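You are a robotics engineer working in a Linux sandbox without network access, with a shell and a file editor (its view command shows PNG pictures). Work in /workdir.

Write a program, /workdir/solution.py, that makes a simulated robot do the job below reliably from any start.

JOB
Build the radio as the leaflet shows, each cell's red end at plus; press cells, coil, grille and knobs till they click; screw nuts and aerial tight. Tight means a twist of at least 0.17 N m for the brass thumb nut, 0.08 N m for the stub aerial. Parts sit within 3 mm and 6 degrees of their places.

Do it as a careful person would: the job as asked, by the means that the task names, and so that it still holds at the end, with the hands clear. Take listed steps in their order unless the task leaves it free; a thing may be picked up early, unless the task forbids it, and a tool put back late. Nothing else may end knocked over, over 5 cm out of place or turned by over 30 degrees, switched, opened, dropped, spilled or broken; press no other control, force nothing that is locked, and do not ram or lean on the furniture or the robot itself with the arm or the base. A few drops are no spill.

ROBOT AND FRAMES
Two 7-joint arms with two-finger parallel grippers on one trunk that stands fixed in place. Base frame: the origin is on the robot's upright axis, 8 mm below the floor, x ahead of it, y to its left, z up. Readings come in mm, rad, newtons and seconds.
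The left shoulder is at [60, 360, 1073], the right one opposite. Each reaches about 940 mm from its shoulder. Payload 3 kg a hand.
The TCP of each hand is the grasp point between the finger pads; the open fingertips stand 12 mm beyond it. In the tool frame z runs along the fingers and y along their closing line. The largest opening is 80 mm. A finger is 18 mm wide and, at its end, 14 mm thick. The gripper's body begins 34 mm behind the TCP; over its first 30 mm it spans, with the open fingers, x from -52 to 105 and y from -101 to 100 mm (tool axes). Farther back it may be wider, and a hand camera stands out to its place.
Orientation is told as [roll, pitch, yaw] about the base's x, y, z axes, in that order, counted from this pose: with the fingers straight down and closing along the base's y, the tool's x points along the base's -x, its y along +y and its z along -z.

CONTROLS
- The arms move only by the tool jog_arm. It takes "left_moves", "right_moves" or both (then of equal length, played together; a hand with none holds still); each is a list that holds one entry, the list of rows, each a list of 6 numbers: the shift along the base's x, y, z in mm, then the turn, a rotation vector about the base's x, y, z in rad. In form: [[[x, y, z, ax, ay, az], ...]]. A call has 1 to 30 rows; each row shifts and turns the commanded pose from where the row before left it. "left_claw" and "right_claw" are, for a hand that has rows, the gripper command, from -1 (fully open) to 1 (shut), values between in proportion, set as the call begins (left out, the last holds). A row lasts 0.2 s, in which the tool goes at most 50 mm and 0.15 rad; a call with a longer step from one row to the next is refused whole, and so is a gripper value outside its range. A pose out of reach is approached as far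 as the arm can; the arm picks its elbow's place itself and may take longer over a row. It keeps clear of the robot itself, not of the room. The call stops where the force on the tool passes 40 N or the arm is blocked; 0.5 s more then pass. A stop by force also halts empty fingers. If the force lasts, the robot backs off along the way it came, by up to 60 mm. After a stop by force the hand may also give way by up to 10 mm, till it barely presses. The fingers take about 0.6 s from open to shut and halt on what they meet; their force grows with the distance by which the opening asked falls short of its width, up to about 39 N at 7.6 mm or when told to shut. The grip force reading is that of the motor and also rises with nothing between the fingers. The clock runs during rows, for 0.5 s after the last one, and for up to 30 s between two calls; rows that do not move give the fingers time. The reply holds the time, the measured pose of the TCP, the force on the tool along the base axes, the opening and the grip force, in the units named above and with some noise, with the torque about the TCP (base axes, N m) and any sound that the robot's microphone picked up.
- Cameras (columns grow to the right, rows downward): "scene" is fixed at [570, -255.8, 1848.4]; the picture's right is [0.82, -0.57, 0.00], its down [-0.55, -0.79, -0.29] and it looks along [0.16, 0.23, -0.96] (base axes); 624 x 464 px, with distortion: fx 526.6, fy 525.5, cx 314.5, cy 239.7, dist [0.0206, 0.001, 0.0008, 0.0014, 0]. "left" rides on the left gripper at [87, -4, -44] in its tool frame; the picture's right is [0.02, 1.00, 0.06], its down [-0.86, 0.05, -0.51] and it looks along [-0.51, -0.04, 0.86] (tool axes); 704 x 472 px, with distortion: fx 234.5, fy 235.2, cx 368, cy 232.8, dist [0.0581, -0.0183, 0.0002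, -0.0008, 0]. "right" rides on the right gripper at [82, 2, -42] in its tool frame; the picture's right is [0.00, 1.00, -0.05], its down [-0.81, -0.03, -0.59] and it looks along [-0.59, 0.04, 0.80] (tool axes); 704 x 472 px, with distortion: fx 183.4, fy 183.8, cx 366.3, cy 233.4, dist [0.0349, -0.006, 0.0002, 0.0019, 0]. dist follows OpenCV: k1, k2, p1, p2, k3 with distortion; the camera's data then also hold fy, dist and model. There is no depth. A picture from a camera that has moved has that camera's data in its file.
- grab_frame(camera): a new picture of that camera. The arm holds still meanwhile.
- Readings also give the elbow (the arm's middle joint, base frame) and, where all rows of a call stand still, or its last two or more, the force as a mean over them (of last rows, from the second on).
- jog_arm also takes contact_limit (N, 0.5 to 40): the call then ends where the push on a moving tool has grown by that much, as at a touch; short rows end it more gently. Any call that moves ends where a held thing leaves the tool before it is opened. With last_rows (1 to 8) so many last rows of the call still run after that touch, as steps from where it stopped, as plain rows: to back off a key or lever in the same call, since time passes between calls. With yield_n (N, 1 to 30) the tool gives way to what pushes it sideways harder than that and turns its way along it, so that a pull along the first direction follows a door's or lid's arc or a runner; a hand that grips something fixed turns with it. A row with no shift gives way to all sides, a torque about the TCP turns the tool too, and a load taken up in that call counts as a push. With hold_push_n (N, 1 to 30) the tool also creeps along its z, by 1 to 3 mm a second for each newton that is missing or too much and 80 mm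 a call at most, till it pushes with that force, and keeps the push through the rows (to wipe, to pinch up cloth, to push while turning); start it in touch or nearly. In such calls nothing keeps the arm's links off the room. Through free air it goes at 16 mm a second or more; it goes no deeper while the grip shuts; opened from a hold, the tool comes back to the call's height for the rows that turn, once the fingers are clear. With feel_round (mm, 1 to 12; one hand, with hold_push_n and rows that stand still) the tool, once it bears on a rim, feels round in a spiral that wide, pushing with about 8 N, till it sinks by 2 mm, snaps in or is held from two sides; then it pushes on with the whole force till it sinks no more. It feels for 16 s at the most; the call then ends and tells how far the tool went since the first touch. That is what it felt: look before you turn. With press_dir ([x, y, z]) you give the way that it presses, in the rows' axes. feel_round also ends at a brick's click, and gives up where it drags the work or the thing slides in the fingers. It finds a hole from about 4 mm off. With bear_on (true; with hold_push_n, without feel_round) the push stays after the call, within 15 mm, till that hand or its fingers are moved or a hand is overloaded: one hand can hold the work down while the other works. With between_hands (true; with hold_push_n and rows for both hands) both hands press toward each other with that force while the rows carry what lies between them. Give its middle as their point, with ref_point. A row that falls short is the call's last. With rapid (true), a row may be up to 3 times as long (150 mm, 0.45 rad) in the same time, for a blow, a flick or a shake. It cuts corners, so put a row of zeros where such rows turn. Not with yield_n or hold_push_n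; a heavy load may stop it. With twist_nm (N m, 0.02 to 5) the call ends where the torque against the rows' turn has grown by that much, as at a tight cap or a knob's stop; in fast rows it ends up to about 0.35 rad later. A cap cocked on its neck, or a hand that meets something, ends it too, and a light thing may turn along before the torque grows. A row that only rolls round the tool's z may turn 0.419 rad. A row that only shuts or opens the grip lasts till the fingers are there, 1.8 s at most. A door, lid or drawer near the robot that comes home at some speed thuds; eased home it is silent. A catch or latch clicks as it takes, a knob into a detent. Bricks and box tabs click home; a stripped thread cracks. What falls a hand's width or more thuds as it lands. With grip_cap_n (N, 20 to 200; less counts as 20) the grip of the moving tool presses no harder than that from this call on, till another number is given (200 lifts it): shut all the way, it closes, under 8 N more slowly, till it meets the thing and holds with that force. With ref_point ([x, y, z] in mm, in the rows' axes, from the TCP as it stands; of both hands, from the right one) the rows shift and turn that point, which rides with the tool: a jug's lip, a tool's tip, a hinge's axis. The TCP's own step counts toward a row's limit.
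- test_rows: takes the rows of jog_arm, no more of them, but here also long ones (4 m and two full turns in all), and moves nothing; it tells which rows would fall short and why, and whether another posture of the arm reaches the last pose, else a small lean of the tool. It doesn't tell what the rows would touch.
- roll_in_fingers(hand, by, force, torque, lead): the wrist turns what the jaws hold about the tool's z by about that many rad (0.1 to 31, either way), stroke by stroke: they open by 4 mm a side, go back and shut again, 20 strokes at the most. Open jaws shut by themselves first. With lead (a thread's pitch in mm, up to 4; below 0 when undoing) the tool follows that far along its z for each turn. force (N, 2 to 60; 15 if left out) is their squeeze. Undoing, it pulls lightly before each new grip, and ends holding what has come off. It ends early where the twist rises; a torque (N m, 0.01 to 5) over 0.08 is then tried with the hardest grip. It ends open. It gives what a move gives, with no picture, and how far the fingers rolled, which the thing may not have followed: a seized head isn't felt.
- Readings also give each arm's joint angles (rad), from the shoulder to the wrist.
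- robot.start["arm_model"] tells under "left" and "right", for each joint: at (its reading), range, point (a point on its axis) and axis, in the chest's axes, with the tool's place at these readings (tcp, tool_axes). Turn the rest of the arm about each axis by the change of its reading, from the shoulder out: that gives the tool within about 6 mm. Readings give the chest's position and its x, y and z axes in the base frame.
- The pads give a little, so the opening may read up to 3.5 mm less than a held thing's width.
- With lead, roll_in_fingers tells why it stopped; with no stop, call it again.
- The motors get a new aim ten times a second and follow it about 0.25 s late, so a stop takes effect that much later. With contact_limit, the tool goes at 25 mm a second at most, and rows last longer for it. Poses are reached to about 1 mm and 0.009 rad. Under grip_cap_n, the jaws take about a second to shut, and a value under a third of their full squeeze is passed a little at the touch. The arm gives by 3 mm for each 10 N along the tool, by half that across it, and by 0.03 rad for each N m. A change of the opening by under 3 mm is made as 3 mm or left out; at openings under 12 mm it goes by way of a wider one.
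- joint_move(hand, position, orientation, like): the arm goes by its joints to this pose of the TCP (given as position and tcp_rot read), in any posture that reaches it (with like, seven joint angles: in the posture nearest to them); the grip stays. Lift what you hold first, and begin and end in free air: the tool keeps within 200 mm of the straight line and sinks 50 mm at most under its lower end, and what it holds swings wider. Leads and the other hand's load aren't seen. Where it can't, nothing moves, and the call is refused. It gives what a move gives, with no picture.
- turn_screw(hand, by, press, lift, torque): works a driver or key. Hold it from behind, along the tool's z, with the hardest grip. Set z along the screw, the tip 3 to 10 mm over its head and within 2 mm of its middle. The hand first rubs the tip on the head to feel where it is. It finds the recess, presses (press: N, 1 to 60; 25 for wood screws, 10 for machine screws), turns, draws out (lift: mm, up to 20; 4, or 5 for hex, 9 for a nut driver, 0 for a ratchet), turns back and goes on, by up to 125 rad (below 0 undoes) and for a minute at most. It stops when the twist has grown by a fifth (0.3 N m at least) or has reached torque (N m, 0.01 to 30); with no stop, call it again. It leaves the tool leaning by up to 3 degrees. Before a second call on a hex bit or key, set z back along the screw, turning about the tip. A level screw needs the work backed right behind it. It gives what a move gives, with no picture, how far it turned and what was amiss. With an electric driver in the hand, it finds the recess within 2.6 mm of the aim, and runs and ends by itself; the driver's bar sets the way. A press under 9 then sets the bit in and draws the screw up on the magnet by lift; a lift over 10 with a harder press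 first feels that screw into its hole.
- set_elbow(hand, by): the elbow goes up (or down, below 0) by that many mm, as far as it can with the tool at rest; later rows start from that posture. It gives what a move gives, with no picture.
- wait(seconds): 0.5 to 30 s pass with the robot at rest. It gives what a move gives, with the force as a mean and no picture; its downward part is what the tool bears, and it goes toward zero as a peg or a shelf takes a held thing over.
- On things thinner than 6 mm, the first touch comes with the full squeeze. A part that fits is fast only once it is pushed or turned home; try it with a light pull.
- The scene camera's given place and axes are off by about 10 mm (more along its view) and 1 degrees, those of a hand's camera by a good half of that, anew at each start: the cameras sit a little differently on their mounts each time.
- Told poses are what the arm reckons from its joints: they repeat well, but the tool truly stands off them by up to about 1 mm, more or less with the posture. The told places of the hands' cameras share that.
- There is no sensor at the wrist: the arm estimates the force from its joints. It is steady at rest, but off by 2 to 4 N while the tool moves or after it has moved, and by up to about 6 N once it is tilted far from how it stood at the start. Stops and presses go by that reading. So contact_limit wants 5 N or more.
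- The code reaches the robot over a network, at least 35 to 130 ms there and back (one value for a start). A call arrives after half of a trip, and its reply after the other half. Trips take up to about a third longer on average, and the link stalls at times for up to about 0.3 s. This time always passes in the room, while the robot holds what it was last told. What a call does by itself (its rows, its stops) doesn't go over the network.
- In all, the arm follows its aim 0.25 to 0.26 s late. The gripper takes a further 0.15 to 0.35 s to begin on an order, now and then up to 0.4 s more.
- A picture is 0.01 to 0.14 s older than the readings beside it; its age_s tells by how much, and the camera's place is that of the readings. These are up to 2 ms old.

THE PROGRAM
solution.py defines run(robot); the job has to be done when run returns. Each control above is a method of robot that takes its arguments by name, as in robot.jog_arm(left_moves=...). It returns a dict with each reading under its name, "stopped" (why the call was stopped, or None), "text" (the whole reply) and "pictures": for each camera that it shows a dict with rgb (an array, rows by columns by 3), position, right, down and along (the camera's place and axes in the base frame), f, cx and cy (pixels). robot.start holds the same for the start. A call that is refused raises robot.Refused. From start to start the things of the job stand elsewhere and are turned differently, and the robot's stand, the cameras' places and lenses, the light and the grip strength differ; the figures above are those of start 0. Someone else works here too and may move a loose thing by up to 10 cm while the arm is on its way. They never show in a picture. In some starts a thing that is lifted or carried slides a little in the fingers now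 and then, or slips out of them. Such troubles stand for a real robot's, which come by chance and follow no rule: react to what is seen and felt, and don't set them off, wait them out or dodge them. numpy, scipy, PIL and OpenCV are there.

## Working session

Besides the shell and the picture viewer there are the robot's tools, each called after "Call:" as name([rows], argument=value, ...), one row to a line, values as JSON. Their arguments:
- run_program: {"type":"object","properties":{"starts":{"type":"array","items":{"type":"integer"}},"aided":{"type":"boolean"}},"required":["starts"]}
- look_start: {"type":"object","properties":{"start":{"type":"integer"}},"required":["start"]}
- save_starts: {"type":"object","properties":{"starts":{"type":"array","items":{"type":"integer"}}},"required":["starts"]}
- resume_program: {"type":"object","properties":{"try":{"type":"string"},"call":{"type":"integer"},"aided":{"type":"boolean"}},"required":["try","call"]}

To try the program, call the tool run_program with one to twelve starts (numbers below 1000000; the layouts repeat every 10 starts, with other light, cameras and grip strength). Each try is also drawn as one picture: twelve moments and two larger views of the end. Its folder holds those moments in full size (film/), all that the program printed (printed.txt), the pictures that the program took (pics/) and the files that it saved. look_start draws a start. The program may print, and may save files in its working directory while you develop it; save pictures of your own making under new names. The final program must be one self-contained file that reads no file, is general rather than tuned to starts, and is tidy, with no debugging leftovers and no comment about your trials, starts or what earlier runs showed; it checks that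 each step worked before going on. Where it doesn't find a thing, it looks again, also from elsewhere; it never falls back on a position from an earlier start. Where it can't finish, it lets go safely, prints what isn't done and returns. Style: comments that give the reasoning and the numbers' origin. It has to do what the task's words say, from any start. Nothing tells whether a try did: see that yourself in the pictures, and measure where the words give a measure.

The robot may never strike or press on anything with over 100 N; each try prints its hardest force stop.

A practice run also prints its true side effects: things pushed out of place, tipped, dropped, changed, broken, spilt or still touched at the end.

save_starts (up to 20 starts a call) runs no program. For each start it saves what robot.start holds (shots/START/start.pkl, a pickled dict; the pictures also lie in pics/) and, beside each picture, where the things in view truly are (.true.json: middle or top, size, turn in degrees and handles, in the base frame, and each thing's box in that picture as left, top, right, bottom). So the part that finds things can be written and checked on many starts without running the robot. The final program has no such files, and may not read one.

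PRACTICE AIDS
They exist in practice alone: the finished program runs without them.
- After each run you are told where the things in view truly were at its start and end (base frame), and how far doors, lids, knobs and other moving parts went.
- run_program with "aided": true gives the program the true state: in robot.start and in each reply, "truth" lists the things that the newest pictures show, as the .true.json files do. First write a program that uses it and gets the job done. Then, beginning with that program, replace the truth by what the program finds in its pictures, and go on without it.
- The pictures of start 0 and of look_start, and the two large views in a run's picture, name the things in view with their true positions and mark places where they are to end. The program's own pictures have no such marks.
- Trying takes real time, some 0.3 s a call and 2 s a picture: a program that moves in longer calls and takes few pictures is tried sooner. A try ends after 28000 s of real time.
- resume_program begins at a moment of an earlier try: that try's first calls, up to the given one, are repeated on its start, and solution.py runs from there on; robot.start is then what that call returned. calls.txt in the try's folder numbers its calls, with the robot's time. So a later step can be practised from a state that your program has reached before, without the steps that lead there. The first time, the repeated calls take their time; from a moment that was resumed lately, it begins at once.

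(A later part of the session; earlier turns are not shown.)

Call:
run_program(starts=[2000,2001,2002,2003,2004,2005,2006,2007,2008,2009])

```text
start 2000: the program ran to its end; ended at 1303 s after 663 calls; force stops 0; side effects: none; picture: runs/058_start2000/film.png
truly, at the start (base frame, mm): radio back shell middle [747.0, -40.0, 766.0], turned -104.0 degrees; red choke middle [652.0, -223.0, 751.0], turned 122.0 degrees; round radio speaker middle [793.0, 118.0, 752.0], turned -81.0 degrees; blue radio board middle [784.0, 281.0, 762.0], turned -101.0 degrees; green radio board middle [846.0, 207.0, 762.0], turned -83.0 degrees; radio front shell middle [901.0, -325.0, 759.0], turned -118.0 degrees; copper aerial coil middle [645.0, 253.0, 745.0], turned -68.0 degrees; purple laptop cell middle [600.0, 155.0, 746.0], turned -112.0 degrees; purple laptop cell middle [675.0, 170.0, 746.0], turned -102.0 degrees; brass thumb nut middle [629.0, -187.0, 745.0], turned -92.0 degrees; brass thumb nut middle [594.0, -290.0, 745.0], turned -104.0 degrees; black speaker grille middle [906.0, 108.0, 745.0], turned -114.0 degrees; red radio knob middle [736.0, 136.0, 746.0], turned -97.0 degrees; white radio knob middle [766.0, -273.0, 746.0], turned -51.0 degrees; stub aerial middle [658.0, -371.0, 772.0], turned -116.0 degrees; porcelain lamp holder middle [831.0, 491.0, 752.0], turned -66.0 degrees
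truly, at the end (base frame, mm): radio back shell middle [651.0, -31.0, 766.0], turned -90.0 degrees; blue radio board middle [615.0, -44.0, 770.0], turned -89.0 degrees; radio front shell middle [652.0, -31.0, 775.0], turned -90.0 degrees; brass thumb nut middle [704.0, -133.0, 790.0], turned -127.0 degrees; brass thumb nut middle [598.0, 70.0, 790.0], turned -80.0 degrees; black speaker grille middle [652.0, 31.0, 788.0], turned -85.0 degrees; red radio knob middle [615.0, -44.0, 792.0], turned -82.0 degrees; white radio knob middle [616.0, -109.0, 792.0], turned -20.0 degrees; stub aerial middle [701.0, 70.0, 819.0], turned -83.0 degrees; round silver motor middle [630.0, -574.0, 764.0], turned -84.0 degrees; teal block battery middle [730.0, -577.0, 761.0], turned -50.0 degrees; white phone charger middle [717.0, -659.0, 751.0], turned -158.0 degrees; porcelain lamp holder middle [802.0, 636.0, 752.0], turned -108.0 degrees; green screwdriver middle [804.0, -491.0, 749.0], turned -9.0 degrees; tall blue capacitor middle [834.0, -683.0, 758.0], turned -67.0 degrees; porcelain lamp holder middle [831.0, 491.0, 752.0], turned -66.0 degrees
The radio is built.

start 2001: the program ran to its end; ended at 1205 s after 553 calls; force stops 0; side effects: none; picture: runs/058_start2001/film.png
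truly, at the start (base frame, mm): radio back shell middle [792.0, 19.0, 761.0], turned -107.0 degrees; red choke middle [742.0, -219.0, 746.0], turned 34.0 degrees; round radio speaker middle [802.0, 250.0, 747.0], turned -89.0 degrees; blue radio board middle [743.0, 330.0, 757.0], turned -69.0 degrees; green radio board middle [843.0, 332.0, 757.0], turned -126.0 degrees; radio front shell middle [867.0, -260.0, 754.0], turned -79.0 degrees; copper aerial coil middle [596.0, -109.0, 740.0], turned 83.0 degrees; purple laptop cell middle [577.0, 107.0, 741.0], turned 110.0 degrees; purple laptop cell middle [669.0, 302.0, 741.0], turned -88.0 degrees; brass thumb nut middle [581.0, 284.0, 740.0], turned -76.0 degrees; brass thumb nut middle [672.0, -138.0, 740.0], turned -60.0 degrees; black speaker grille middle [889.0, 253.0, 740.0], turned -84.0 degrees; red radio knob middle [648.0, 232.0, 741.0], turned -102.0 degrees; white radio knob middle [642.0, -248.0, 741.0], turned -76.0 degrees; stub aerial middle [663.0, -320.0, 767.0], turned -57.0 degrees; teal block battery middle [692.0, -462.0, 756.0], turned -116.0 degrees
truly, at the end (base frame, mm): radio back shell middle [708.0, 32.0, 761.0], turned -106.0 degrees; radio front shell middle [708.0, 31.0, 770.0], turned -106.0 degrees; brass thumb nut middle [686.0, 145.0, 785.0], turned -99.0 degrees; brass thumb nut middle [730.0, -80.0, 785.0], turned -71.0 degrees; black speaker grille middle [725.0, 91.0, 783.0], turned -27.0 degrees; red radio knob middle [670.0, 30.0, 787.0], turned -117.0 degrees; white radio knob middle [653.0, -33.0, 787.0], turned -62.0 degrees; stub aerial middle [783.0, 113.0, 814.0], turned -22.0 degrees; round silver motor middle [627.0, -551.0, 759.0], turned -121.0 degrees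; porcelain lamp holder middle [738.0, 625.0, 747.0], turned -105.0 degrees; porcelain lamp holder middle [735.0, 548.0, 747.0], turned -123.0 degrees; teal block battery middle [692.0, -462.0, 756.0], turned -116.0 degrees; white phone charger middle [753.0, -547.0, 746.0], turned -55.0 degrees; tall blue capacitor middle [827.0, -592.0, 753.0], turned -94.0 degrees; black lamp collar middle [825.0, 694.0, 747.0], turned -87.0 degrees; blue marker middle [843.0, -500.0, 742.0], turned 6.0 degrees
The radio is built.

start 2002: the program ran to its end; ended at 1348 s after 673 calls; force stops 0; side effects: none; picture: runs/058_start2002/film.png
truly, at the start (base frame, mm): radio back shell middle [731.0, -1.0, 765.0], turned -85.0 degrees; red choke middle [693.0, -159.0, 750.0], turned -68.0 degrees; round radio speaker middle [779.0, 185.0, 751.0], turned -90.0 degrees; blue radio board middle [754.0, 301.0, 761.0], turned -78.0 degrees; green radio board middle [847.0, 336.0, 761.0], turned -76.0 degrees; radio front shell middle [839.0, -281.0, 758.0], turned -89.0 degrees; copper aerial coil middle [613.0, 127.0, 744.0], turned -76.0 degrees; purple laptop cell middle [587.0, 253.0, 745.0], turned -105.0 degrees; purple laptop cell middle [699.0, 273.0, 745.0], turned -75.0 degrees; brass thumb nut middle [593.0, -164.0, 744.0], turned -81.0 degrees; brass thumb nut middle [677.0, -230.0, 744.0], turned -106.0 degrees; black speaker grille middle [872.0, 194.0, 744.0], turned -73.0 degrees; red radio knob middle [713.0, -212.0, 745.0], turned -110.0 degrees; white radio knob middle [683.0, 156.0, 745.0], turned -61.0 degrees; stub aerial middle [597.0, -308.0, 771.0], turned -114.0 degrees; teal block battery middle [639.0, -471.0, 760.0], turned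 -58.0 degrees
truly, at the end (base frame, mm): radio back shell middle [641.0, 1.0, 765.0], turned -89.0 degrees; green radio board middle [606.0, -78.0, 769.0], turned -89.0 degrees; radio front shell middle [641.0, 1.0, 774.0], turned -89.0 degrees; brass thumb nut middle [694.0, -100.0, 789.0], turned 38.0 degrees; black speaker grille middle [640.0, 63.0, 786.0], turned -86.0 degrees; red radio knob middle [606.0, -11.0, 791.0], turned 123.0 degrees; white radio knob middle [606.0, -78.0, 791.0], turned -45.0 degrees; stub aerial middle [690.0, 102.0, 818.0], turned -76.0 degrees; round silver motor middle [671.0, -556.0, 763.0], turned -140.0 degrees; porcelain lamp holder middle [702.0, 596.0, 751.0], turned -76.0 degrees; teal block battery middle [639.0, -471.0, 760.0], turned -58.0 degrees; porcelain lamp holder middle [722.0, 689.0, 751.0], turned -33.0 degrees; white phone charger middle [760.0, -583.0, 750.0], turned -62.0 degrees; green screwdriver middle [806.0, -452.0, 748.0], turned 6.0 degrees; tall blue capacitor middle [833.0, -564.0, 757.0], turned -103.0 degrees; blue marker middle [836.0, -509.0, 746.0], turned 13.0 degrees
Trying again: the right arm was stopped: stopped in row 8 (right hand): the held thing left the tool; the commanded pose is now the measured one.
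The radio is built.

start 2003: the program ran to its end; ended at 1334 s after 652 calls; force stops 0; side effects: none; picture: runs/058_start2003/film.png
truly, at the start (base frame, mm): radio back shell middle [669.0, 46.0, 764.0], turned -90.0 degrees; red choke middle [729.0, -127.0, 749.0], turned 85.0 degrees; round radio speaker middle [776.0, 247.0, 750.0], turned -75.0 degrees; blue radio board middle [767.0, 340.0, 760.0], turned -93.0 degrees; green radio board middle [890.0, 302.0, 760.0], turned -67.0 degrees; radio front shell middle [846.0, -239.0, 757.0], turned -82.0 degrees; copper aerial coil middle [684.0, 348.0, 743.0], turned 101.0 degrees; purple laptop cell middle [556.0, 332.0, 744.0], turned -86.0 degrees; purple laptop cell middle [565.0, 135.0, 744.0], turned 80.0 degrees; brass thumb nut middle [810.0, -52.0, 743.0], turned -110.0 degrees; brass thumb nut middle [627.0, -225.0, 743.0], turned -41.0 degrees; black speaker grille middle [818.0, 184.0, 743.0], turned -64.0 degrees; red radio knob middle [634.0, -152.0, 744.0], turned -97.0 degrees; white radio knob middle [671.0, 250.0, 744.0], turned -95.0 degrees; stub aerial middle [632.0, -297.0, 770.0], turned -121.0 degrees; porcelain lamp holder middle [697.0, 588.0, 750.0], turned -142.0 degrees
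truly, at the end (base frame, mm): radio back shell middle [671.0, 42.0, 764.0], turned -90.0 degrees; radio front shell middle [672.0, 42.0, 773.0], turned -90.0 degrees; brass thumb nut middle [723.0, -60.0, 788.0], turned 176.0 degrees; brass thumb nut middle [620.0, 144.0, 788.0], turned -28.0 degrees; black speaker grille middle [672.0, 104.0, 785.0], turned -110.0 degrees; red radio knob middle [636.0, 31.0, 790.0], turned -82.0 degrees; white radio knob middle [635.0, -36.0, 790.0], turned -110.0 degrees; stub aerial middle [722.0, 142.0, 817.0], turned -86.0 degrees; round silver motor middle [633.0, -593.0, 762.0], turned -147.0 degrees; teal block battery middle [681.0, -523.0, 759.0], turned -20.0 degrees; porcelain lamp holder middle [697.0, 588.0, 750.0], turned -142.0 degrees; porcelain lamp holder middle [711.0, 687.0, 750.0], turned -83.0 degrees; white phone charger middle [746.0, -537.0, 749.0], turned -71.0 degrees; black lamp collar middle [778.0, 656.0, 750.0], turned -138.0 degrees; tall blue capacitor middle [814.0, -576.0, 756.0], turned -64.0 degrees; white pocket tray middle [810.0, -761.0, 746.0], turned -87.0 degrees
Trying again: the green board isn't where it was.
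The radio is built.

start 2004: the program ran to its end; ended at 1365 s after 697 calls; force stops 0; side effects: none; picture: runs/058_start2004/film.png
truly, at the start (base frame, mm): radio back shell middle [771.0, -98.0, 761.0], turned -83.0 degrees; red choke middle [617.0, -169.0, 747.0], turned 42.0 degrees; round radio speaker middle [807.0, 117.0, 748.0], turned -90.0 degrees; blue radio board middle [903.0, 231.0, 758.0], turned -74.0 degrees; green radio board middle [763.0, 229.0, 758.0], turned -123.0 degrees; radio front shell middle [853.0, -377.0, 755.0], turned -92.0 degrees; copper aerial coil middle [677.0, 230.0, 741.0], turned -114.0 degrees; purple laptop cell middle [696.0, 117.0, 742.0], turned 84.0 degrees; purple laptop cell middle [609.0, 154.0, 742.0], turned 88.0 degrees; brass thumb nut middle [613.0, -218.0, 741.0], turned -81.0 degrees; brass thumb nut middle [635.0, -278.0, 741.0], turned -86.0 degrees; black speaker grille middle [894.0, 141.0, 741.0], turned -99.0 degrees; red radio knob middle [735.0, 63.0, 742.0], turned -100.0 degrees; white radio knob middle [727.0, -332.0, 742.0], turned -104.0 degrees; stub aerial middle [613.0, -330.0, 768.0], turned -108.0 degrees; teal block battery middle [665.0, -560.0, 757.0], turned -101.0 degrees
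truly, at the end (base frame, mm): radio back shell middle [677.0, -63.0, 761.0], turned -90.0 degrees; blue radio board middle [641.0, -75.0, 766.0], turned -90.0 degrees; radio front shell middle [677.0, -63.0, 771.0], turned -90.0 degrees; brass thumb nut middle [729.0, -165.0, 785.0], turned -92.0 degrees; brass thumb nut middle [625.0, 39.0, 785.0], turned -49.0 degrees; black speaker grille middle [678.0, -1.0, 783.0], turned -113.0 degrees; red radio knob middle [641.0, -75.0, 788.0], turned -115.0 degrees; white radio knob middle [641.0, -141.0, 788.0], turned -104.0 degrees; stub aerial middle [728.0, 37.0, 815.0], turned -77.0 degrees; round silver motor middle [622.0, -616.0, 760.0], turned -149.0 degrees; teal block battery middle [665.0, -560.0, 757.0], turned -101.0 degrees; white phone charger middle [709.0, -637.0, 747.0], turned -79.0 degrees; porcelain lamp holder middle [762.0, 583.0, 748.0], turned -70.0 degrees; green screwdriver middle [814.0, -535.0, 745.0], turned 7.0 degrees; tall blue capacitor middle [814.0, -677.0, 754.0], turned -89.0 degrees; porcelain lamp holder middle [794.0, 454.0, 748.0], turned -52.0 degrees
The radio is built.

start 2005: the program ran to its end; ended at 1694 s after 850 calls; force stops 0; side effects: none; picture: runs/058_start2005/film.png
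truly, at the start (base frame, mm): radio back shell middle [729.0, -70.0, 753.0], turned -87.0 degrees; red choke middle [726.0, -253.0, 739.0], turned 141.0 degrees; round radio speaker middle [869.0, 49.0, 740.0], turned -84.0 degrees; blue radio board middle [758.0, 221.0, 750.0], turned -44.0 degrees; green radio board middle [841.0, 244.0, 750.0], turned -95.0 degrees; radio front shell middle [922.0, -328.0, 747.0], turned -80.0 degrees; copper aerial coil middle [607.0, -324.0, 733.0], turned 15.0 degrees; purple laptop cell middle [604.0, 183.0, 734.0], turned -126.0 degrees; purple laptop cell middle [670.0, 212.0, 734.0], turned -83.0 degrees; brass thumb nut middle [587.0, -151.0, 733.0], turned -96.0 degrees; brass thumb nut middle [636.0, 87.0, 733.0], turned -105.0 degrees; black speaker grille middle [890.0, 154.0, 733.0], turned -93.0 degrees; red radio knob middle [742.0, 89.0, 734.0], turned -52.0 degrees; white radio knob middle [643.0, -219.0, 734.0], turned -110.0 degrees; stub aerial middle [739.0, -405.0, 760.0], turned -95.0 degrees; teal block battery middle [697.0, -521.0, 749.0], turned -53.0 degrees
truly, at the end (base frame, mm): radio back shell middle [689.0, -59.0, 753.0], turned -90.0 degrees; blue radio board middle [653.0, -71.0, 758.0], turned -90.0 degrees; radio front shell middle [689.0, -59.0, 763.0], turned -90.0 degrees; brass thumb nut middle [636.0, 43.0, 777.0], turned -36.0 degrees; brass thumb nut middle [741.0, -161.0, 777.0], turned -156.0 degrees; black speaker grille middle [689.0, 3.0, 775.0], turned -108.0 degrees; red radio knob middle [653.0, -71.0, 780.0], turned -38.0 degrees; white radio knob middle [654.0, -137.0, 780.0], turned -125.0 degrees; stub aerial middle [739.0, 42.0, 807.0], turned -62.0 degrees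; round silver motor middle [626.0, -680.0, 752.0], turned -82.0 degrees; teal block battery middle [697.0, -521.0, 749.0], turned -53.0 degrees; porcelain lamp holder middle [755.0, 568.0, 740.0], turned -39.0 degrees; white phone charger middle [764.0, -681.0, 739.0], turned -56.0 degrees; green screwdriver middle [803.0, -545.0, 737.0], turned 48.0 degrees; tall blue capacitor middle [814.0, -647.0, 746.0], turned -84.0 degrees; porcelain lamp holder middle [814.0, 488.0, 740.0], turned -58.0 degrees
Trying again: the coil doesn't click.
Trying again: the coil isn't where it was.
Trying again: the cell isn't where it was.
The radio is built.

start 2006: the program ran to its end; ended at 1152 s after 543 calls; force stops 0; side effects: none; picture: runs/058_start2006/film.png
truly, at the start (base frame, mm): radio back shell middle [659.0, -7.0, 764.0], turned -76.0 degrees; red choke middle [529.0, -186.0, 749.0], turned -61.0 degrees; round radio speaker middle [752.0, 199.0, 750.0], turned -90.0 degrees; blue radio board middle [915.0, 137.0, 760.0], turned -99.0 degrees; green radio board middle [720.0, 322.0, 760.0], turned -79.0 degrees; radio front shell middle [770.0, -268.0, 757.0], turned -73.0 degrees; copper aerial coil middle [554.0, 246.0, 743.0], turned 76.0 degrees; purple laptop cell middle [670.0, 270.0, 744.0], turned 111.0 degrees; purple laptop cell middle [589.0, 180.0, 744.0], turned -97.0 degrees; brass thumb nut middle [573.0, -69.0, 743.0], turned -120.0 degrees; brass thumb nut middle [518.0, -239.0, 743.0], turned -70.0 degrees; black speaker grille middle [836.0, 71.0, 743.0], turned -90.0 degrees; red radio knob middle [526.0, 33.0, 744.0], turned -83.0 degrees; white radio knob middle [638.0, -212.0, 744.0], turned -119.0 degrees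; stub aerial middle [644.0, -308.0, 770.0], turned -114.0 degrees; porcelain lamp holder middle [730.0, 573.0, 750.0], turned -144.0 degrees
truly, at the end (base frame, mm): radio back shell middle [659.0, -7.0, 764.0], turned -76.0 degrees; blue radio board middle [628.0, -28.0, 768.0], turned -76.0 degrees; radio front shell middle [660.0, -7.0, 773.0], turned -76.0 degrees; brass thumb nut middle [734.0, -93.0, 788.0], turned -71.0 degrees; brass thumb nut middle [584.0, 79.0, 788.0], turned -55.0 degrees; black speaker grille middle [645.0, 53.0, 785.0], turned -150.0 degrees; red radio knob middle [628.0, -28.0, 790.0], turned -159.0 degrees; white radio knob middle [643.0, -91.0, 790.0], turned -105.0 degrees; stub aerial middle [684.0, 102.0, 817.0], turned -77.0 degrees; round silver motor middle [542.0, -571.0, 762.0], turned -148.0 degrees; white phone charger middle [651.0, -584.0, 749.0], turned -79.0 degrees; teal block battery middle [615.0, -504.0, 759.0], turned -56.0 degrees; tall blue capacitor middle [713.0, -623.0, 756.0], turned -70.0 degrees; porcelain lamp holder middle [730.0, 573.0, 750.0], turned -144.0 degrees; dark red scent bottle middle [773.0, -635.0, 769.0], turned -103.0 degrees; porcelain lamp holder middle [757.0, 672.0, 750.0], turned -153.0 degrees
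The radio is built.

start 2007: the program ran to its end; ended at 1715 s after 820 calls; force stops 0; side effects: none; picture: runs/058_start2007/film.png
truly, at the start (base frame, mm): radio back shell middle [804.0, -55.0, 761.0], turned -82.0 degrees; red choke middle [656.0, -88.0, 746.0], turned -106.0 degrees; round radio speaker middle [742.0, 112.0, 747.0], turned -69.0 degrees; blue radio board middle [776.0, 261.0, 757.0], turned -68.0 degrees; green radio board middle [904.0, 241.0, 757.0], turned -80.0 degrees; radio front shell middle [874.0, -351.0, 754.0], turned -105.0 degrees; copper aerial coil middle [662.0, -188.0, 740.0], turned 177.0 degrees; purple laptop cell middle [616.0, 131.0, 741.0], turned -93.0 degrees; purple laptop cell middle [653.0, 232.0, 741.0], turned -22.0 degrees; brass thumb nut middle [636.0, -256.0, 740.0], turned -62.0 degrees; brass thumb nut middle [686.0, 126.0, 740.0], turned -105.0 degrees; black speaker grille middle [854.0, 126.0, 740.0], turned -102.0 degrees; red radio knob middle [761.0, -258.0, 741.0], turned -95.0 degrees; white radio knob middle [670.0, 44.0, 741.0], turned -91.0 degrees; stub aerial middle [710.0, -328.0, 767.0], turned -133.0 degrees; teal block battery middle [709.0, -549.0, 756.0], turned -121.0 degrees
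truly, at the end (base frame, mm): radio back shell middle [696.0, -76.0, 761.0], turned -81.0 degrees; round radio speaker middle [687.0, -15.0, 759.0], turned -30.0 degrees; blue radio board middle [663.0, -94.0, 765.0], turned -81.0 degrees; green radio board middle [673.0, -159.0, 765.0], turned -81.0 degrees; radio front shell middle [696.0, -76.0, 770.0], turned -81.0 degrees; brass thumb nut middle [763.0, -169.0, 785.0], turned -95.0 degrees; brass thumb nut middle [629.0, 16.0, 785.0], turned -116.0 degrees; black speaker grille middle [687.0, -15.0, 782.0], turned -123.0 degrees; red radio knob middle [663.0, -94.0, 787.0], turned -179.0 degrees; white radio knob middle [673.0, -159.0, 787.0], turned -105.0 degrees; stub aerial middle [730.0, 30.0, 814.0], turned -104.0 degrees; round silver motor middle [678.0, -651.0, 759.0], turned -61.0 degrees; teal block battery middle [709.0, -549.0, 756.0], turned -121.0 degrees; porcelain lamp holder middle [739.0, 605.0, 747.0], turned -96.0 degrees; porcelain lamp holder middle [723.0, 529.0, 747.0], turned -137.0 degrees; white phone charger middle [833.0, -607.0, 746.0], turned -92.0 degrees
Trying again: the white knob isn't where it was.
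Trying again: the right arm was stopped: stopped in row 9 (right hand): the held thing left the tool; the commanded pose is now the measured one.
The radio is built.

start 2008: the program ran to its end; ended at 1232 s after 569 calls; force stops 0; side effects: none; picture: runs/058_start2008/film.png
truly, at the start (base frame, mm): radio back shell middle [708.0, 21.0, 755.0], turned -80.0 degrees; red choke middle [643.0, -170.0, 740.0], turned -92.0 degrees; round radio speaker middle [763.0, 207.0, 741.0], turned -92.0 degrees; blue radio board middle [880.0, 256.0, 751.0], turned -93.0 degrees; green radio board middle [816.0, 330.0, 751.0], turned -58.0 degrees; radio front shell middle [799.0, -242.0, 748.0], turned -84.0 degrees; copper aerial coil middle [577.0, -125.0, 734.0], turned -164.0 degrees; purple laptop cell middle [516.0, 265.0, 735.0], turned -85.0 degrees; purple laptop cell middle [641.0, 304.0, 735.0], turned -28.0 degrees; brass thumb nut middle [588.0, 163.0, 734.0], turned -69.0 degrees; brass thumb nut middle [566.0, -167.0, 734.0], turned -93.0 degrees; black speaker grille middle [837.0, 112.0, 734.0], turned -61.0 degrees; red radio knob middle [619.0, -253.0, 735.0], turned -101.0 degrees; white radio knob middle [629.0, 195.0, 735.0], turned -67.0 degrees; stub aerial middle [575.0, -283.0, 761.0], turned -117.0 degrees; green screwdriver middle [800.0, -446.0, 738.0], turned -6.0 degrees
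truly, at the end (base frame, mm): radio back shell middle [698.0, 18.0, 755.0], turned -78.0 degrees; radio front shell middle [699.0, 19.0, 764.0], turned -78.0 degrees; brass thumb nut middle [771.0, -70.0, 779.0], turned -164.0 degrees; brass thumb nut middle [625.0, 107.0, 779.0], turned -76.0 degrees; black speaker grille middle [686.0, 80.0, 776.0], turned -49.0 degrees; red radio knob middle [666.0, 0.0, 781.0], turned -88.0 degrees; white radio knob middle [680.0, -66.0, 781.0], turned -85.0 degrees; stub aerial middle [726.0, 127.0, 808.0], turned -82.0 degrees; round silver motor middle [585.0, -581.0, 753.0], turned -135.0 degrees; teal block battery middle [646.0, -559.0, 750.0], turned -70.0 degrees; porcelain lamp holder middle [643.0, 660.0, 741.0], turned -134.0 degrees; white phone charger middle [697.0, -531.0, 740.0], turned -69.0 degrees; porcelain lamp holder middle [721.0, 550.0, 741.0], turned -94.0 degrees; black lamp collar middle [737.0, 638.0, 741.0], turned -106.0 degrees; tall blue capacitor middle [805.0, -600.0, 747.0], turned -91.0 degrees; brown switch dome middle [815.0, 574.0, 739.0], turned -74.0 degrees
The radio is built.

start 2009: the program ran to its end; ended at 1173 s after 614 calls; force stops 0; side effects: none; picture: runs/058_start2009/film.png
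truly, at the start (base frame, mm): radio back shell middle [725.0, 78.0, 765.0], turned -102.0 degrees; red choke middle [602.0, -75.0, 750.0], turned -79.0 degrees; round radio speaker middle [781.0, 242.0, 751.0], turned -101.0 degrees; blue radio board middle [928.0, 292.0, 761.0], turned 63.0 degrees; green radio board middle [844.0, 351.0, 761.0], turned 87.0 degrees; radio front shell middle [857.0, -258.0, 758.0], turned -109.0 degrees; copper aerial coil middle [605.0, 85.0, 744.0], turned -84.0 degrees; purple laptop cell middle [549.0, 342.0, 745.0], turned -91.0 degrees; purple laptop cell middle [653.0, 316.0, 745.0], turned -33.0 degrees; brass thumb nut middle [579.0, -147.0, 744.0], turned -91.0 degrees; brass thumb nut middle [666.0, -210.0, 744.0], turned -85.0 degrees; black speaker grille middle [861.0, 200.0, 744.0], turned -62.0 degrees; red radio knob middle [637.0, -177.0, 745.0], turned -79.0 degrees; white radio knob middle [705.0, 254.0, 745.0], turned -116.0 degrees; stub aerial middle [693.0, -268.0, 771.0], turned -51.0 degrees; green screwdriver middle [854.0, -421.0, 748.0], turned 6.0 degrees
truly, at the end (base frame, mm): radio back shell middle [698.0, 60.0, 765.0], turned -102.0 degrees; red choke middle [691.0, -31.0, 754.0], turned -102.0 degrees; round radio speaker middle [711.0, 121.0, 763.0], turned -113.0 degrees; blue radio board middle [967.0, 226.0, 761.0], turned 58.0 degrees; green radio board middle [647.0, -9.0, 769.0], turned -102.0 degrees; radio front shell middle [857.0, -258.0, 758.0], turned -109.0 degrees; copper aerial coil middle [759.0, 110.0, 756.0], turned -102.0 degrees; purple laptop cell middle [736.0, 32.0, 757.0], turned -102.0 degrees; purple laptop cell middle [701.0, 39.0, 757.0], turned -102.0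 degrees; brass thumb nut middle [579.0, -147.0, 744.0], turned -91.0 degrees; brass thumb nut middle [666.0, -210.0, 744.0], turned -85.0 degrees; black speaker grille middle [861.0, 200.0, 744.0], turned -62.0 degrees; red radio knob middle [637.0, -177.0, 745.0], turned -79.0 degrees; white radio knob middle [705.0, 254.0, 745.0], turned -116.0 degrees; stub aerial middle [693.0, -268.0, 771.0], turned -51.0 degrees; round silver motor middle [642.0, -587.0, 763.0], turned -95.0 degrees
Trying again: the blue board isn't where it was.
Trying again: there is no way to move the blue board.
Trying again: there is no way to move the blue board.
Trying again: there is no way to move the blue board.
Trying again: there is no way to move the blue board.
Trying again: there is no way to move the blue board.
Trying again: there is no way to move the blue board.
Trying again: there is no way to move the blue board.
Trying again: there is no way to move the blue board.
Trying again: there is no way to move the blue board.
Trying again: there is no way to move the blue board.
Trying again: there is no way to move the blue board.
Given up: no attempt worked.
Not fitted: blue board, front, nut, nut, grille, red knob, white knob, aerial
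```

```bash
cd /workdir; ls runs | tail -15; ls runs/058_start2002; ls runs/058_start2002/film; ls runs/058_start2002/pics | tail -20; cat runs/058_start2002/printed.txt | tail -40
```

```text
055_start1907
055_start1908
055_start1909
057_start1903
057_start1908
058_start2000
058_start2001
058_start2002
058_start2003
058_start2004
058_start2005
058_start2006
058_start2007
058_start2008
058_start2009
calls.txt
film
film.png
pics
printed.txt
solution.py
00_0s.png
01_45s.png
02_83s.png
03_133s.png
04_190s.png
05_265s.png
06_331s.png
07_482s.png
08_743s.png
09_1009s.png
10_1181s.png
11_1348s.png
630_right.json
630_right.png
641_right.json
641_right.png
657_left.json
657_left.png
660_left.json
660_left.png
671_left.json
671_left.png
691_right.json
691_right.png
694_right.json
694_right.png
703_right.json
703_right.png
718_right.json
718_right.png
726_right.json
726_right.png
Trying again: the right arm was stopped: stopped in row 8 (right hand): the held thing left the tool; the commanded pose is now the measured one.
The radio is built.
```

View /workdir/runs/058_start2002/film.png

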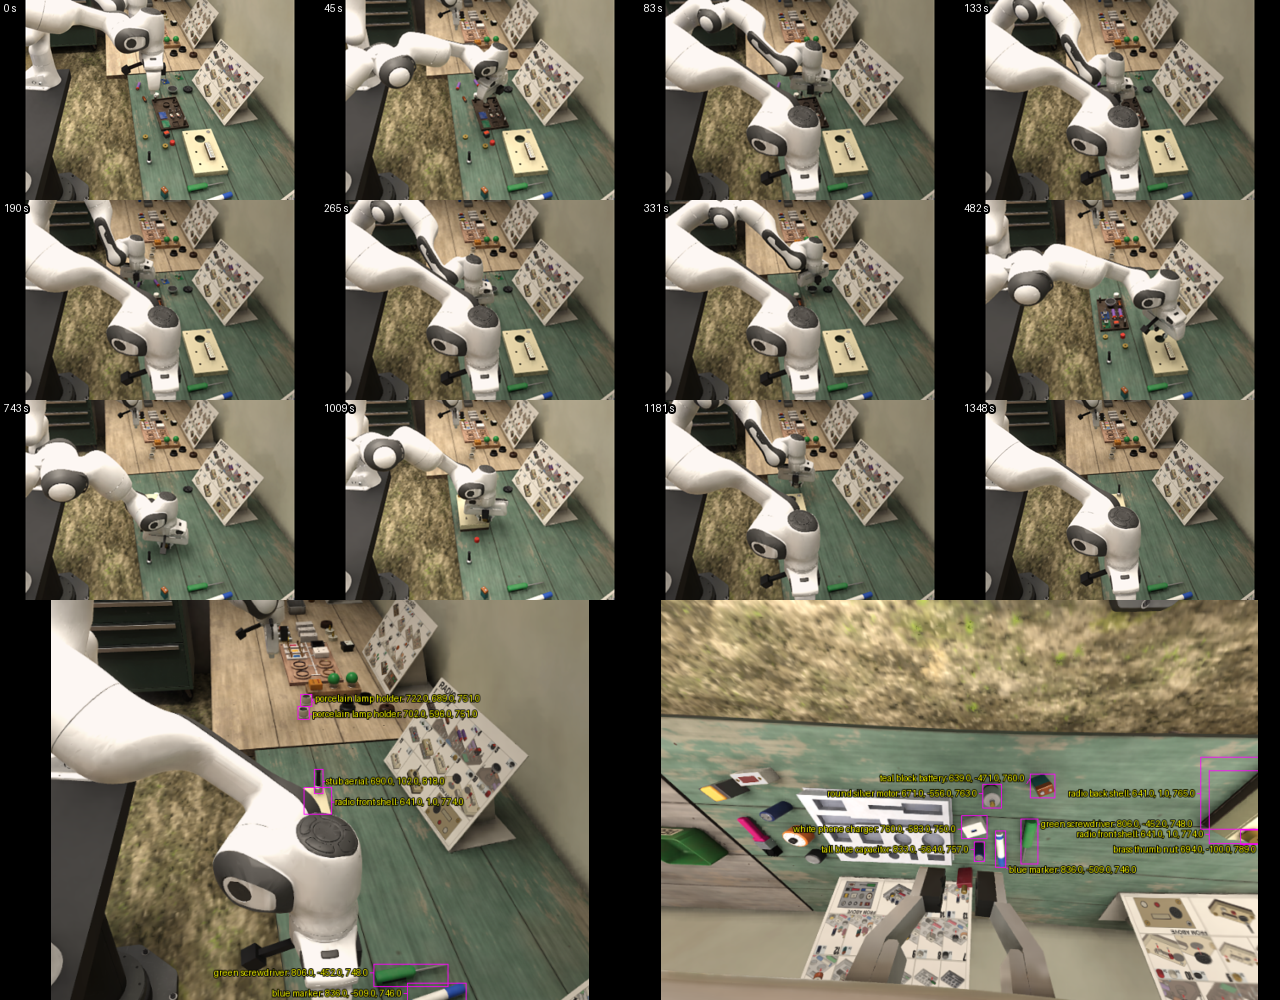

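```bash
cd /workdir; cmp solution.py runs/058_start2002/solution.py && echo same; wc solution.py; ls runs/058_start2002/pics | grep png | tr '\n' ' '; grep -n -i "roll_in" runs/058_start2002/calls.txt | cut -c1-260
```

```text
same
  2443  16348 129924 solution.py
000_left.png 000_right.png 000_scene.png 007_left.png 011_left.png 014_left.png 019_right.png 023_right.png 026_right.png 030_right.png 034_right.png 038_right.png 042_right.png 048_left.png 052_left.png 056_left.png 060_left.png 065_left.png 068_left.png 079_left.png 088_left.png 092_left.png 102_left.png 106_left.png 110_left.png 120_left.png 140_left.png 143_left.png 153_left.png 174_left.png 177_left.png 188_left.png 197_left.png 200_left.png 210_left.png 226_right.png 230_right.png 239_right.png 247_right.png 252_left.png 255_left.png 265_left.png 273_left.png 278_left.png 281_left.png 292_left.png 301_left.png 304_left.png 317_left.png 324_left.png 328_left.png 331_left.png 342_left.png 349_left.png 355_right.png 358_right.png 367_right.png 376_right.png 379_right.png 385_right.png 388_right.png 391_right.png 396_right.png 399_right.png 410_right.png 419_right.png 423_right.png 426_right.png 435_right.png 446_right.png 452_right.png 457_right.png 462_right.png 465_right.png 480_left.png 483_left.png 486_left.png 490_right.png 493_right.png 497_right.png 500_right.png 503_right.png 506_right.png 509_right.png 513_right.png 516_right.png 520_right.png 523_right.png 527_right.png 530_right.png 540_right.png 554_right.png 564_right.png 569_right.png 576_left.png 579_left.png 589_left.png 597_left.png 600_left.png 610_left.png 627_right.png 630_right.png 641_right.png 657_left.png 660_left.png 671_left.png 691_right.png 694_right.png 703_right.png 718_right.png 726_right.png 399:399 633.0 s roll_in_fingers
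404:404 705.3 s roll_in_fingers
409:409 724.7 s roll_in_fingers
502:502 933.4 s roll_in_fingers
511:511 1008.7 s roll_in_fingers
516:516 1030.6 s roll_in_fingers
660:660 1312.1 s roll_in_fingers
668:668 1337.1 s roll_in_fingers
```

```bash
cd /workdir; timeout 60 python3 -u -c "
from PIL import Image
d='runs/058_start2002/pics/'
n=['671_left','703_right','718_right','726_right']
ims=[Image.open(d+k+'.png').convert('RGB') for k in n]
W,H=ims[0].size
o=Image.new('RGB',(2*W,2*H))
for i,m in enumerate(ims): o.paste(m,((i%2)*W,(i//2)*H))
o.save('/tmp/v2002.png')
"
```

```text
(no output)
```

View /tmp/v2002.png

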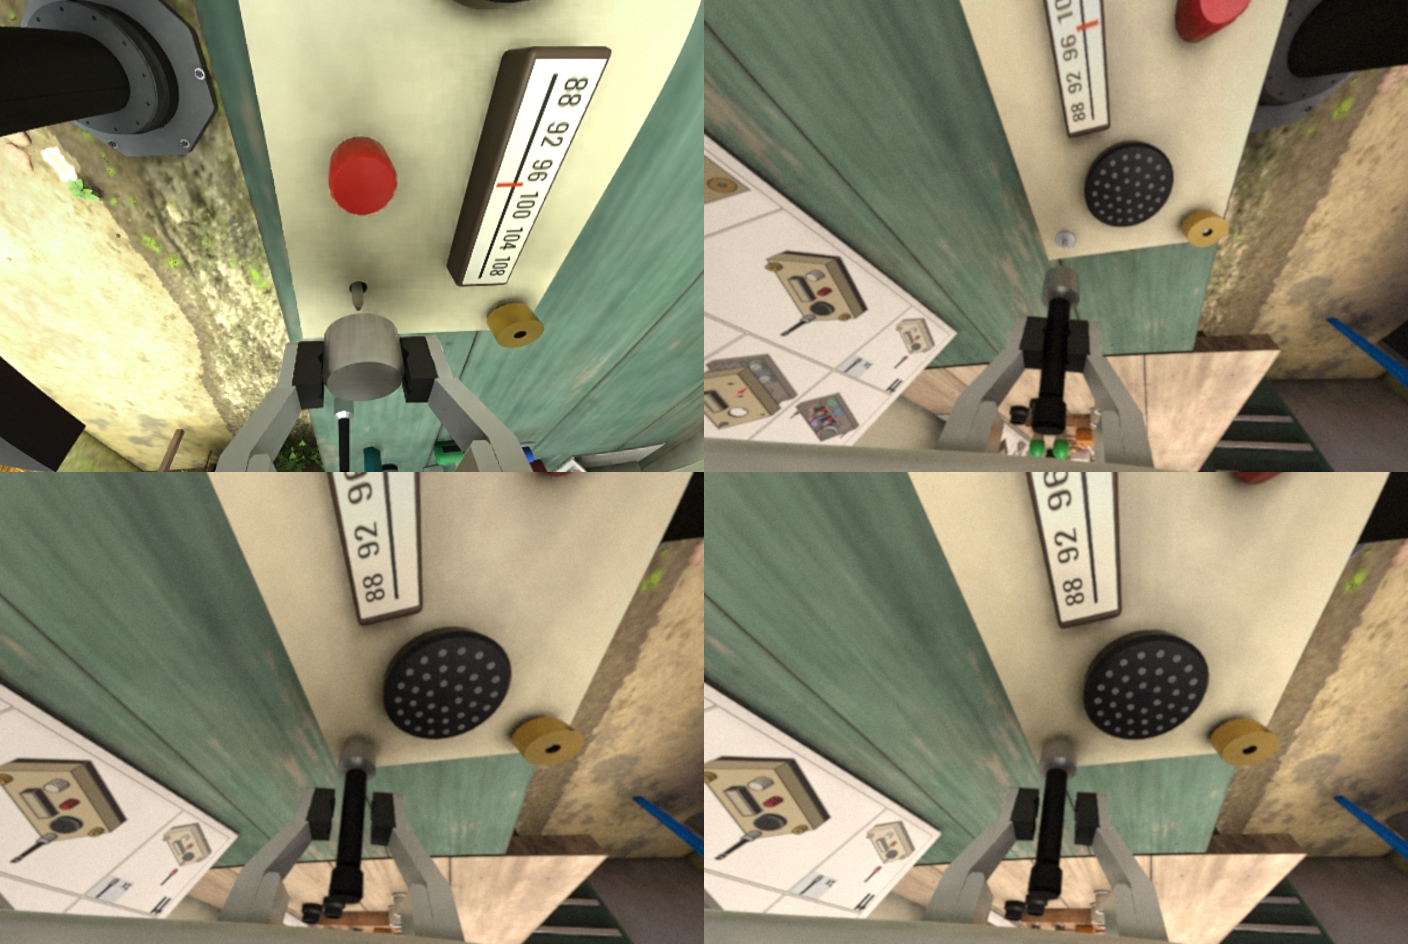

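```bash
cd /workdir; for s in 2000 2001 2002 2003 2004 2005 2006 2007 2008 2009; do echo "== $s"; cat runs/058_start$s/printed.txt | cut -c1-300; done; ls runs/058_start2005/pics | grep png | tr '\n' ' '; grep -n "roll_in" runs/058_start2005/calls.txt | head -3
```

```text
== 2000
The radio is built.
== 2001
The radio is built.
== 2002
Trying again: the right arm was stopped: stopped in row 8 (right hand): the held thing left the tool; the commanded pose is now the measured one.
The radio is built.
== 2003
Trying again: the green board isn't where it was.
The radio is built.
== 2004
The radio is built.
== 2005
Trying again: the coil doesn't click.
Trying again: the coil isn't where it was.
Trying again: the cell isn't where it was.
The radio is built.
== 2006
The radio is built.
== 2007
Trying again: the white knob isn't where it was.
Trying again: the right arm was stopped: stopped in row 9 (right hand): the held thing left the tool; the commanded pose is now the measured one.
The radio is built.
== 2008
The radio is built.
== 2009
Trying again: the blue board isn't where it was.
Trying again: there is no way to move the blue board.
Trying again: there is no way to move the blue board.
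Trying again: there is no way to move the blue board.
Trying again: there is no way to move the blue board.
Trying again: there is no way to move the blue board.
Trying again: there is no way to move the blue board.
Trying again: there is no way to move the blue board.
Trying again: there is no way to move the blue board.
Trying again: there is no way to move the blue board.
Trying again: there is no way to move the blue board.
Trying again: there is no way to move the blue board.
Given up: no attempt worked.
Not fitted: blue board, front, nut, nut, grille, red knob, white knob, aerial
000_left.png 000_right.png 000_scene.png 007_left.png 011_left.png 014_left.png 019_right.png 023_right.png 026_right.png 030_right.png 034_right.png 038_right.png 042_right.png 049_left.png 053_left.png 057_left.png 061_left.png 066_left.png 070_left.png 073_left.png 079_right.png 083_right.png 086_right.png 090_right.png 093_right.png 097_right.png 100_right.png 106_left.png 110_left.png 113_left.png 117_left.png 122_left.png 125_left.png 136_left.png 142_right.png 145_right.png 155_right.png 163_right.png 176_right.png 184_right.png 212_left.png 216_left.png 219_left.png 223_right.png 227_right.png 230_right.png 236_left.png 239_left.png 243_left.png 246_left.png 250_left.png 255_right.png 258_right.png 261_right.png 267_left.png 270_left.png 273_left.png 277_left.png 280_left.png 283_left.png 293_left.png 298_left.png 306_left.png 309_left.png 320_left.png 338_right.png 341_right.png 351_right.png 372_left.png 375_left.png 379_left.png 382_left.png 385_left.png 389_right.png 392_right.png 396_right.png 400_left.png 403_left.png 406_left.png 410_left.png 414_left.png 417_left.png 426_left.png 443_right.png 446_right.png 456_right.png 467_right.png 473_left.png 476_left.png 486_left.png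 494_left.png 497_left.png 510_left.png 521_left.png 525_left.png 528_left.png 537_left.png 546_left.png 549_left.png 559_left.png 567_left.png 571_left.png 574_left.png 585_left.png 596_left.png 601_right.png 604_right.png 615_right.png 623_right.png 626_right.png 632_right.png 635_right.png 638_right.png 642_right.png 645_right.png 655_right.png 663_right.png 667_right.png 670_right.png 679_right.png 694_right.png 705_right.png 715_right.png 720_right.png 723_right.png 732_right.png 741_right.png 747_right.png 753_right.png 760_left.png 763_left.png 774_left.png 784_left.png 787_left.png 798_left.png 815_left.png 818_left.png 829_left.png 851_right.png 854_right.png 864_right.png 880_right.png 883_right.png 893_right.png 902_right.png 908_right.png 638:638 1098.8 s roll_in_fingers
648:648 1175.4 s roll_in_fingers
658:658 1200.8 s roll_in_fingers
```

View /workdir/runs/058_start2009/film.png

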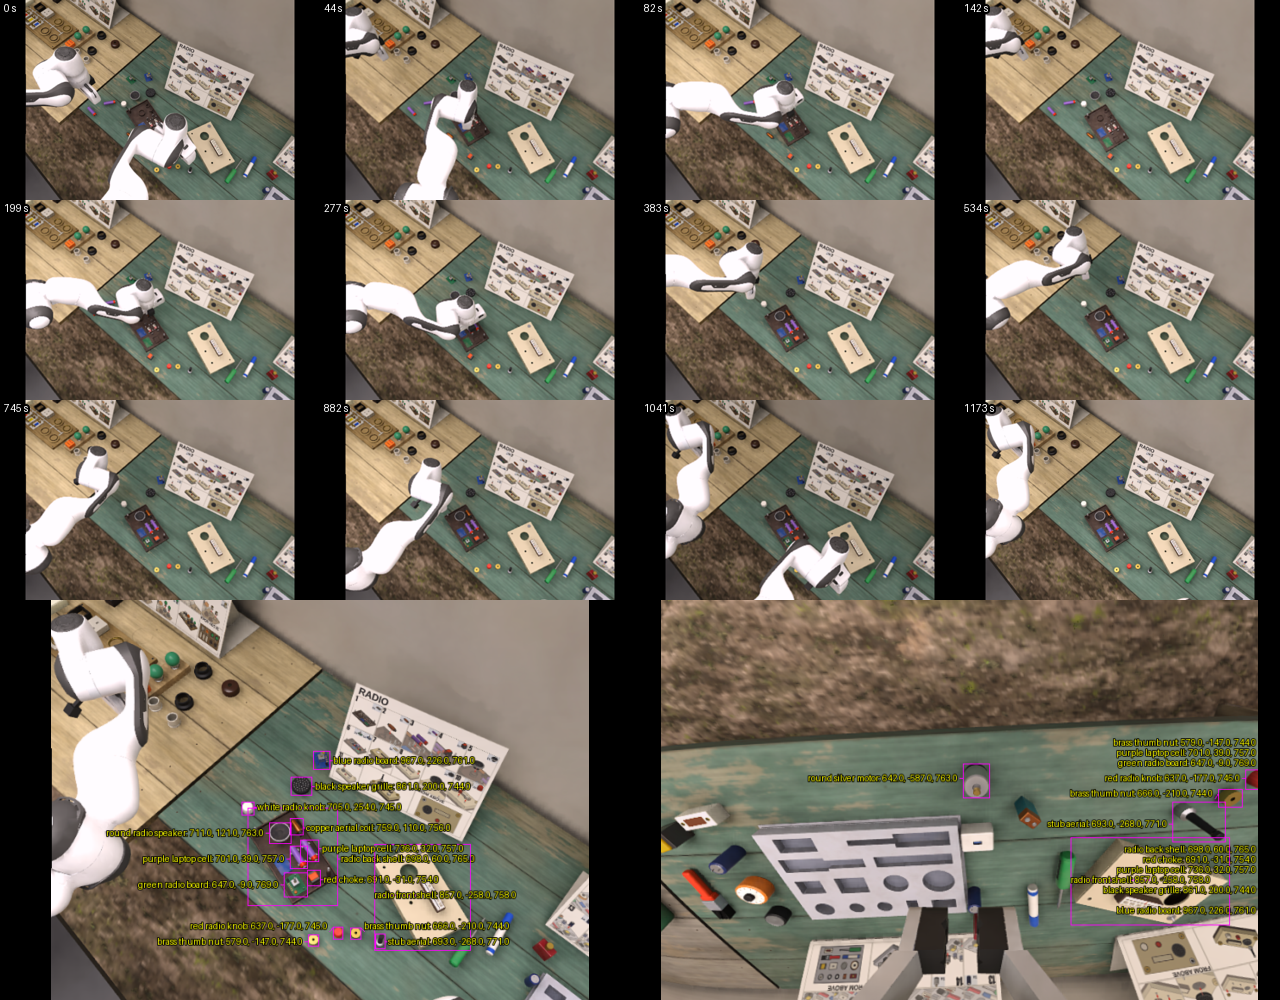

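```bash
cd /workdir; timeout 60 python3 -u -c "
from PIL import Image
d='runs/058_start2005/pics/'
n=['559_left','567_left','585_left','596_left']
ims=[Image.open(d+k+'.png').convert('RGB') for k in n]
W,H=ims[0].size
o=Image.new('RGB',(2*W,2*H))
for i,m in enumerate(ims): o.paste(m,((i%2)*W,(i//2)*H))
o.save('/tmp/v2005.png')
"
```

```text
(no output)
```

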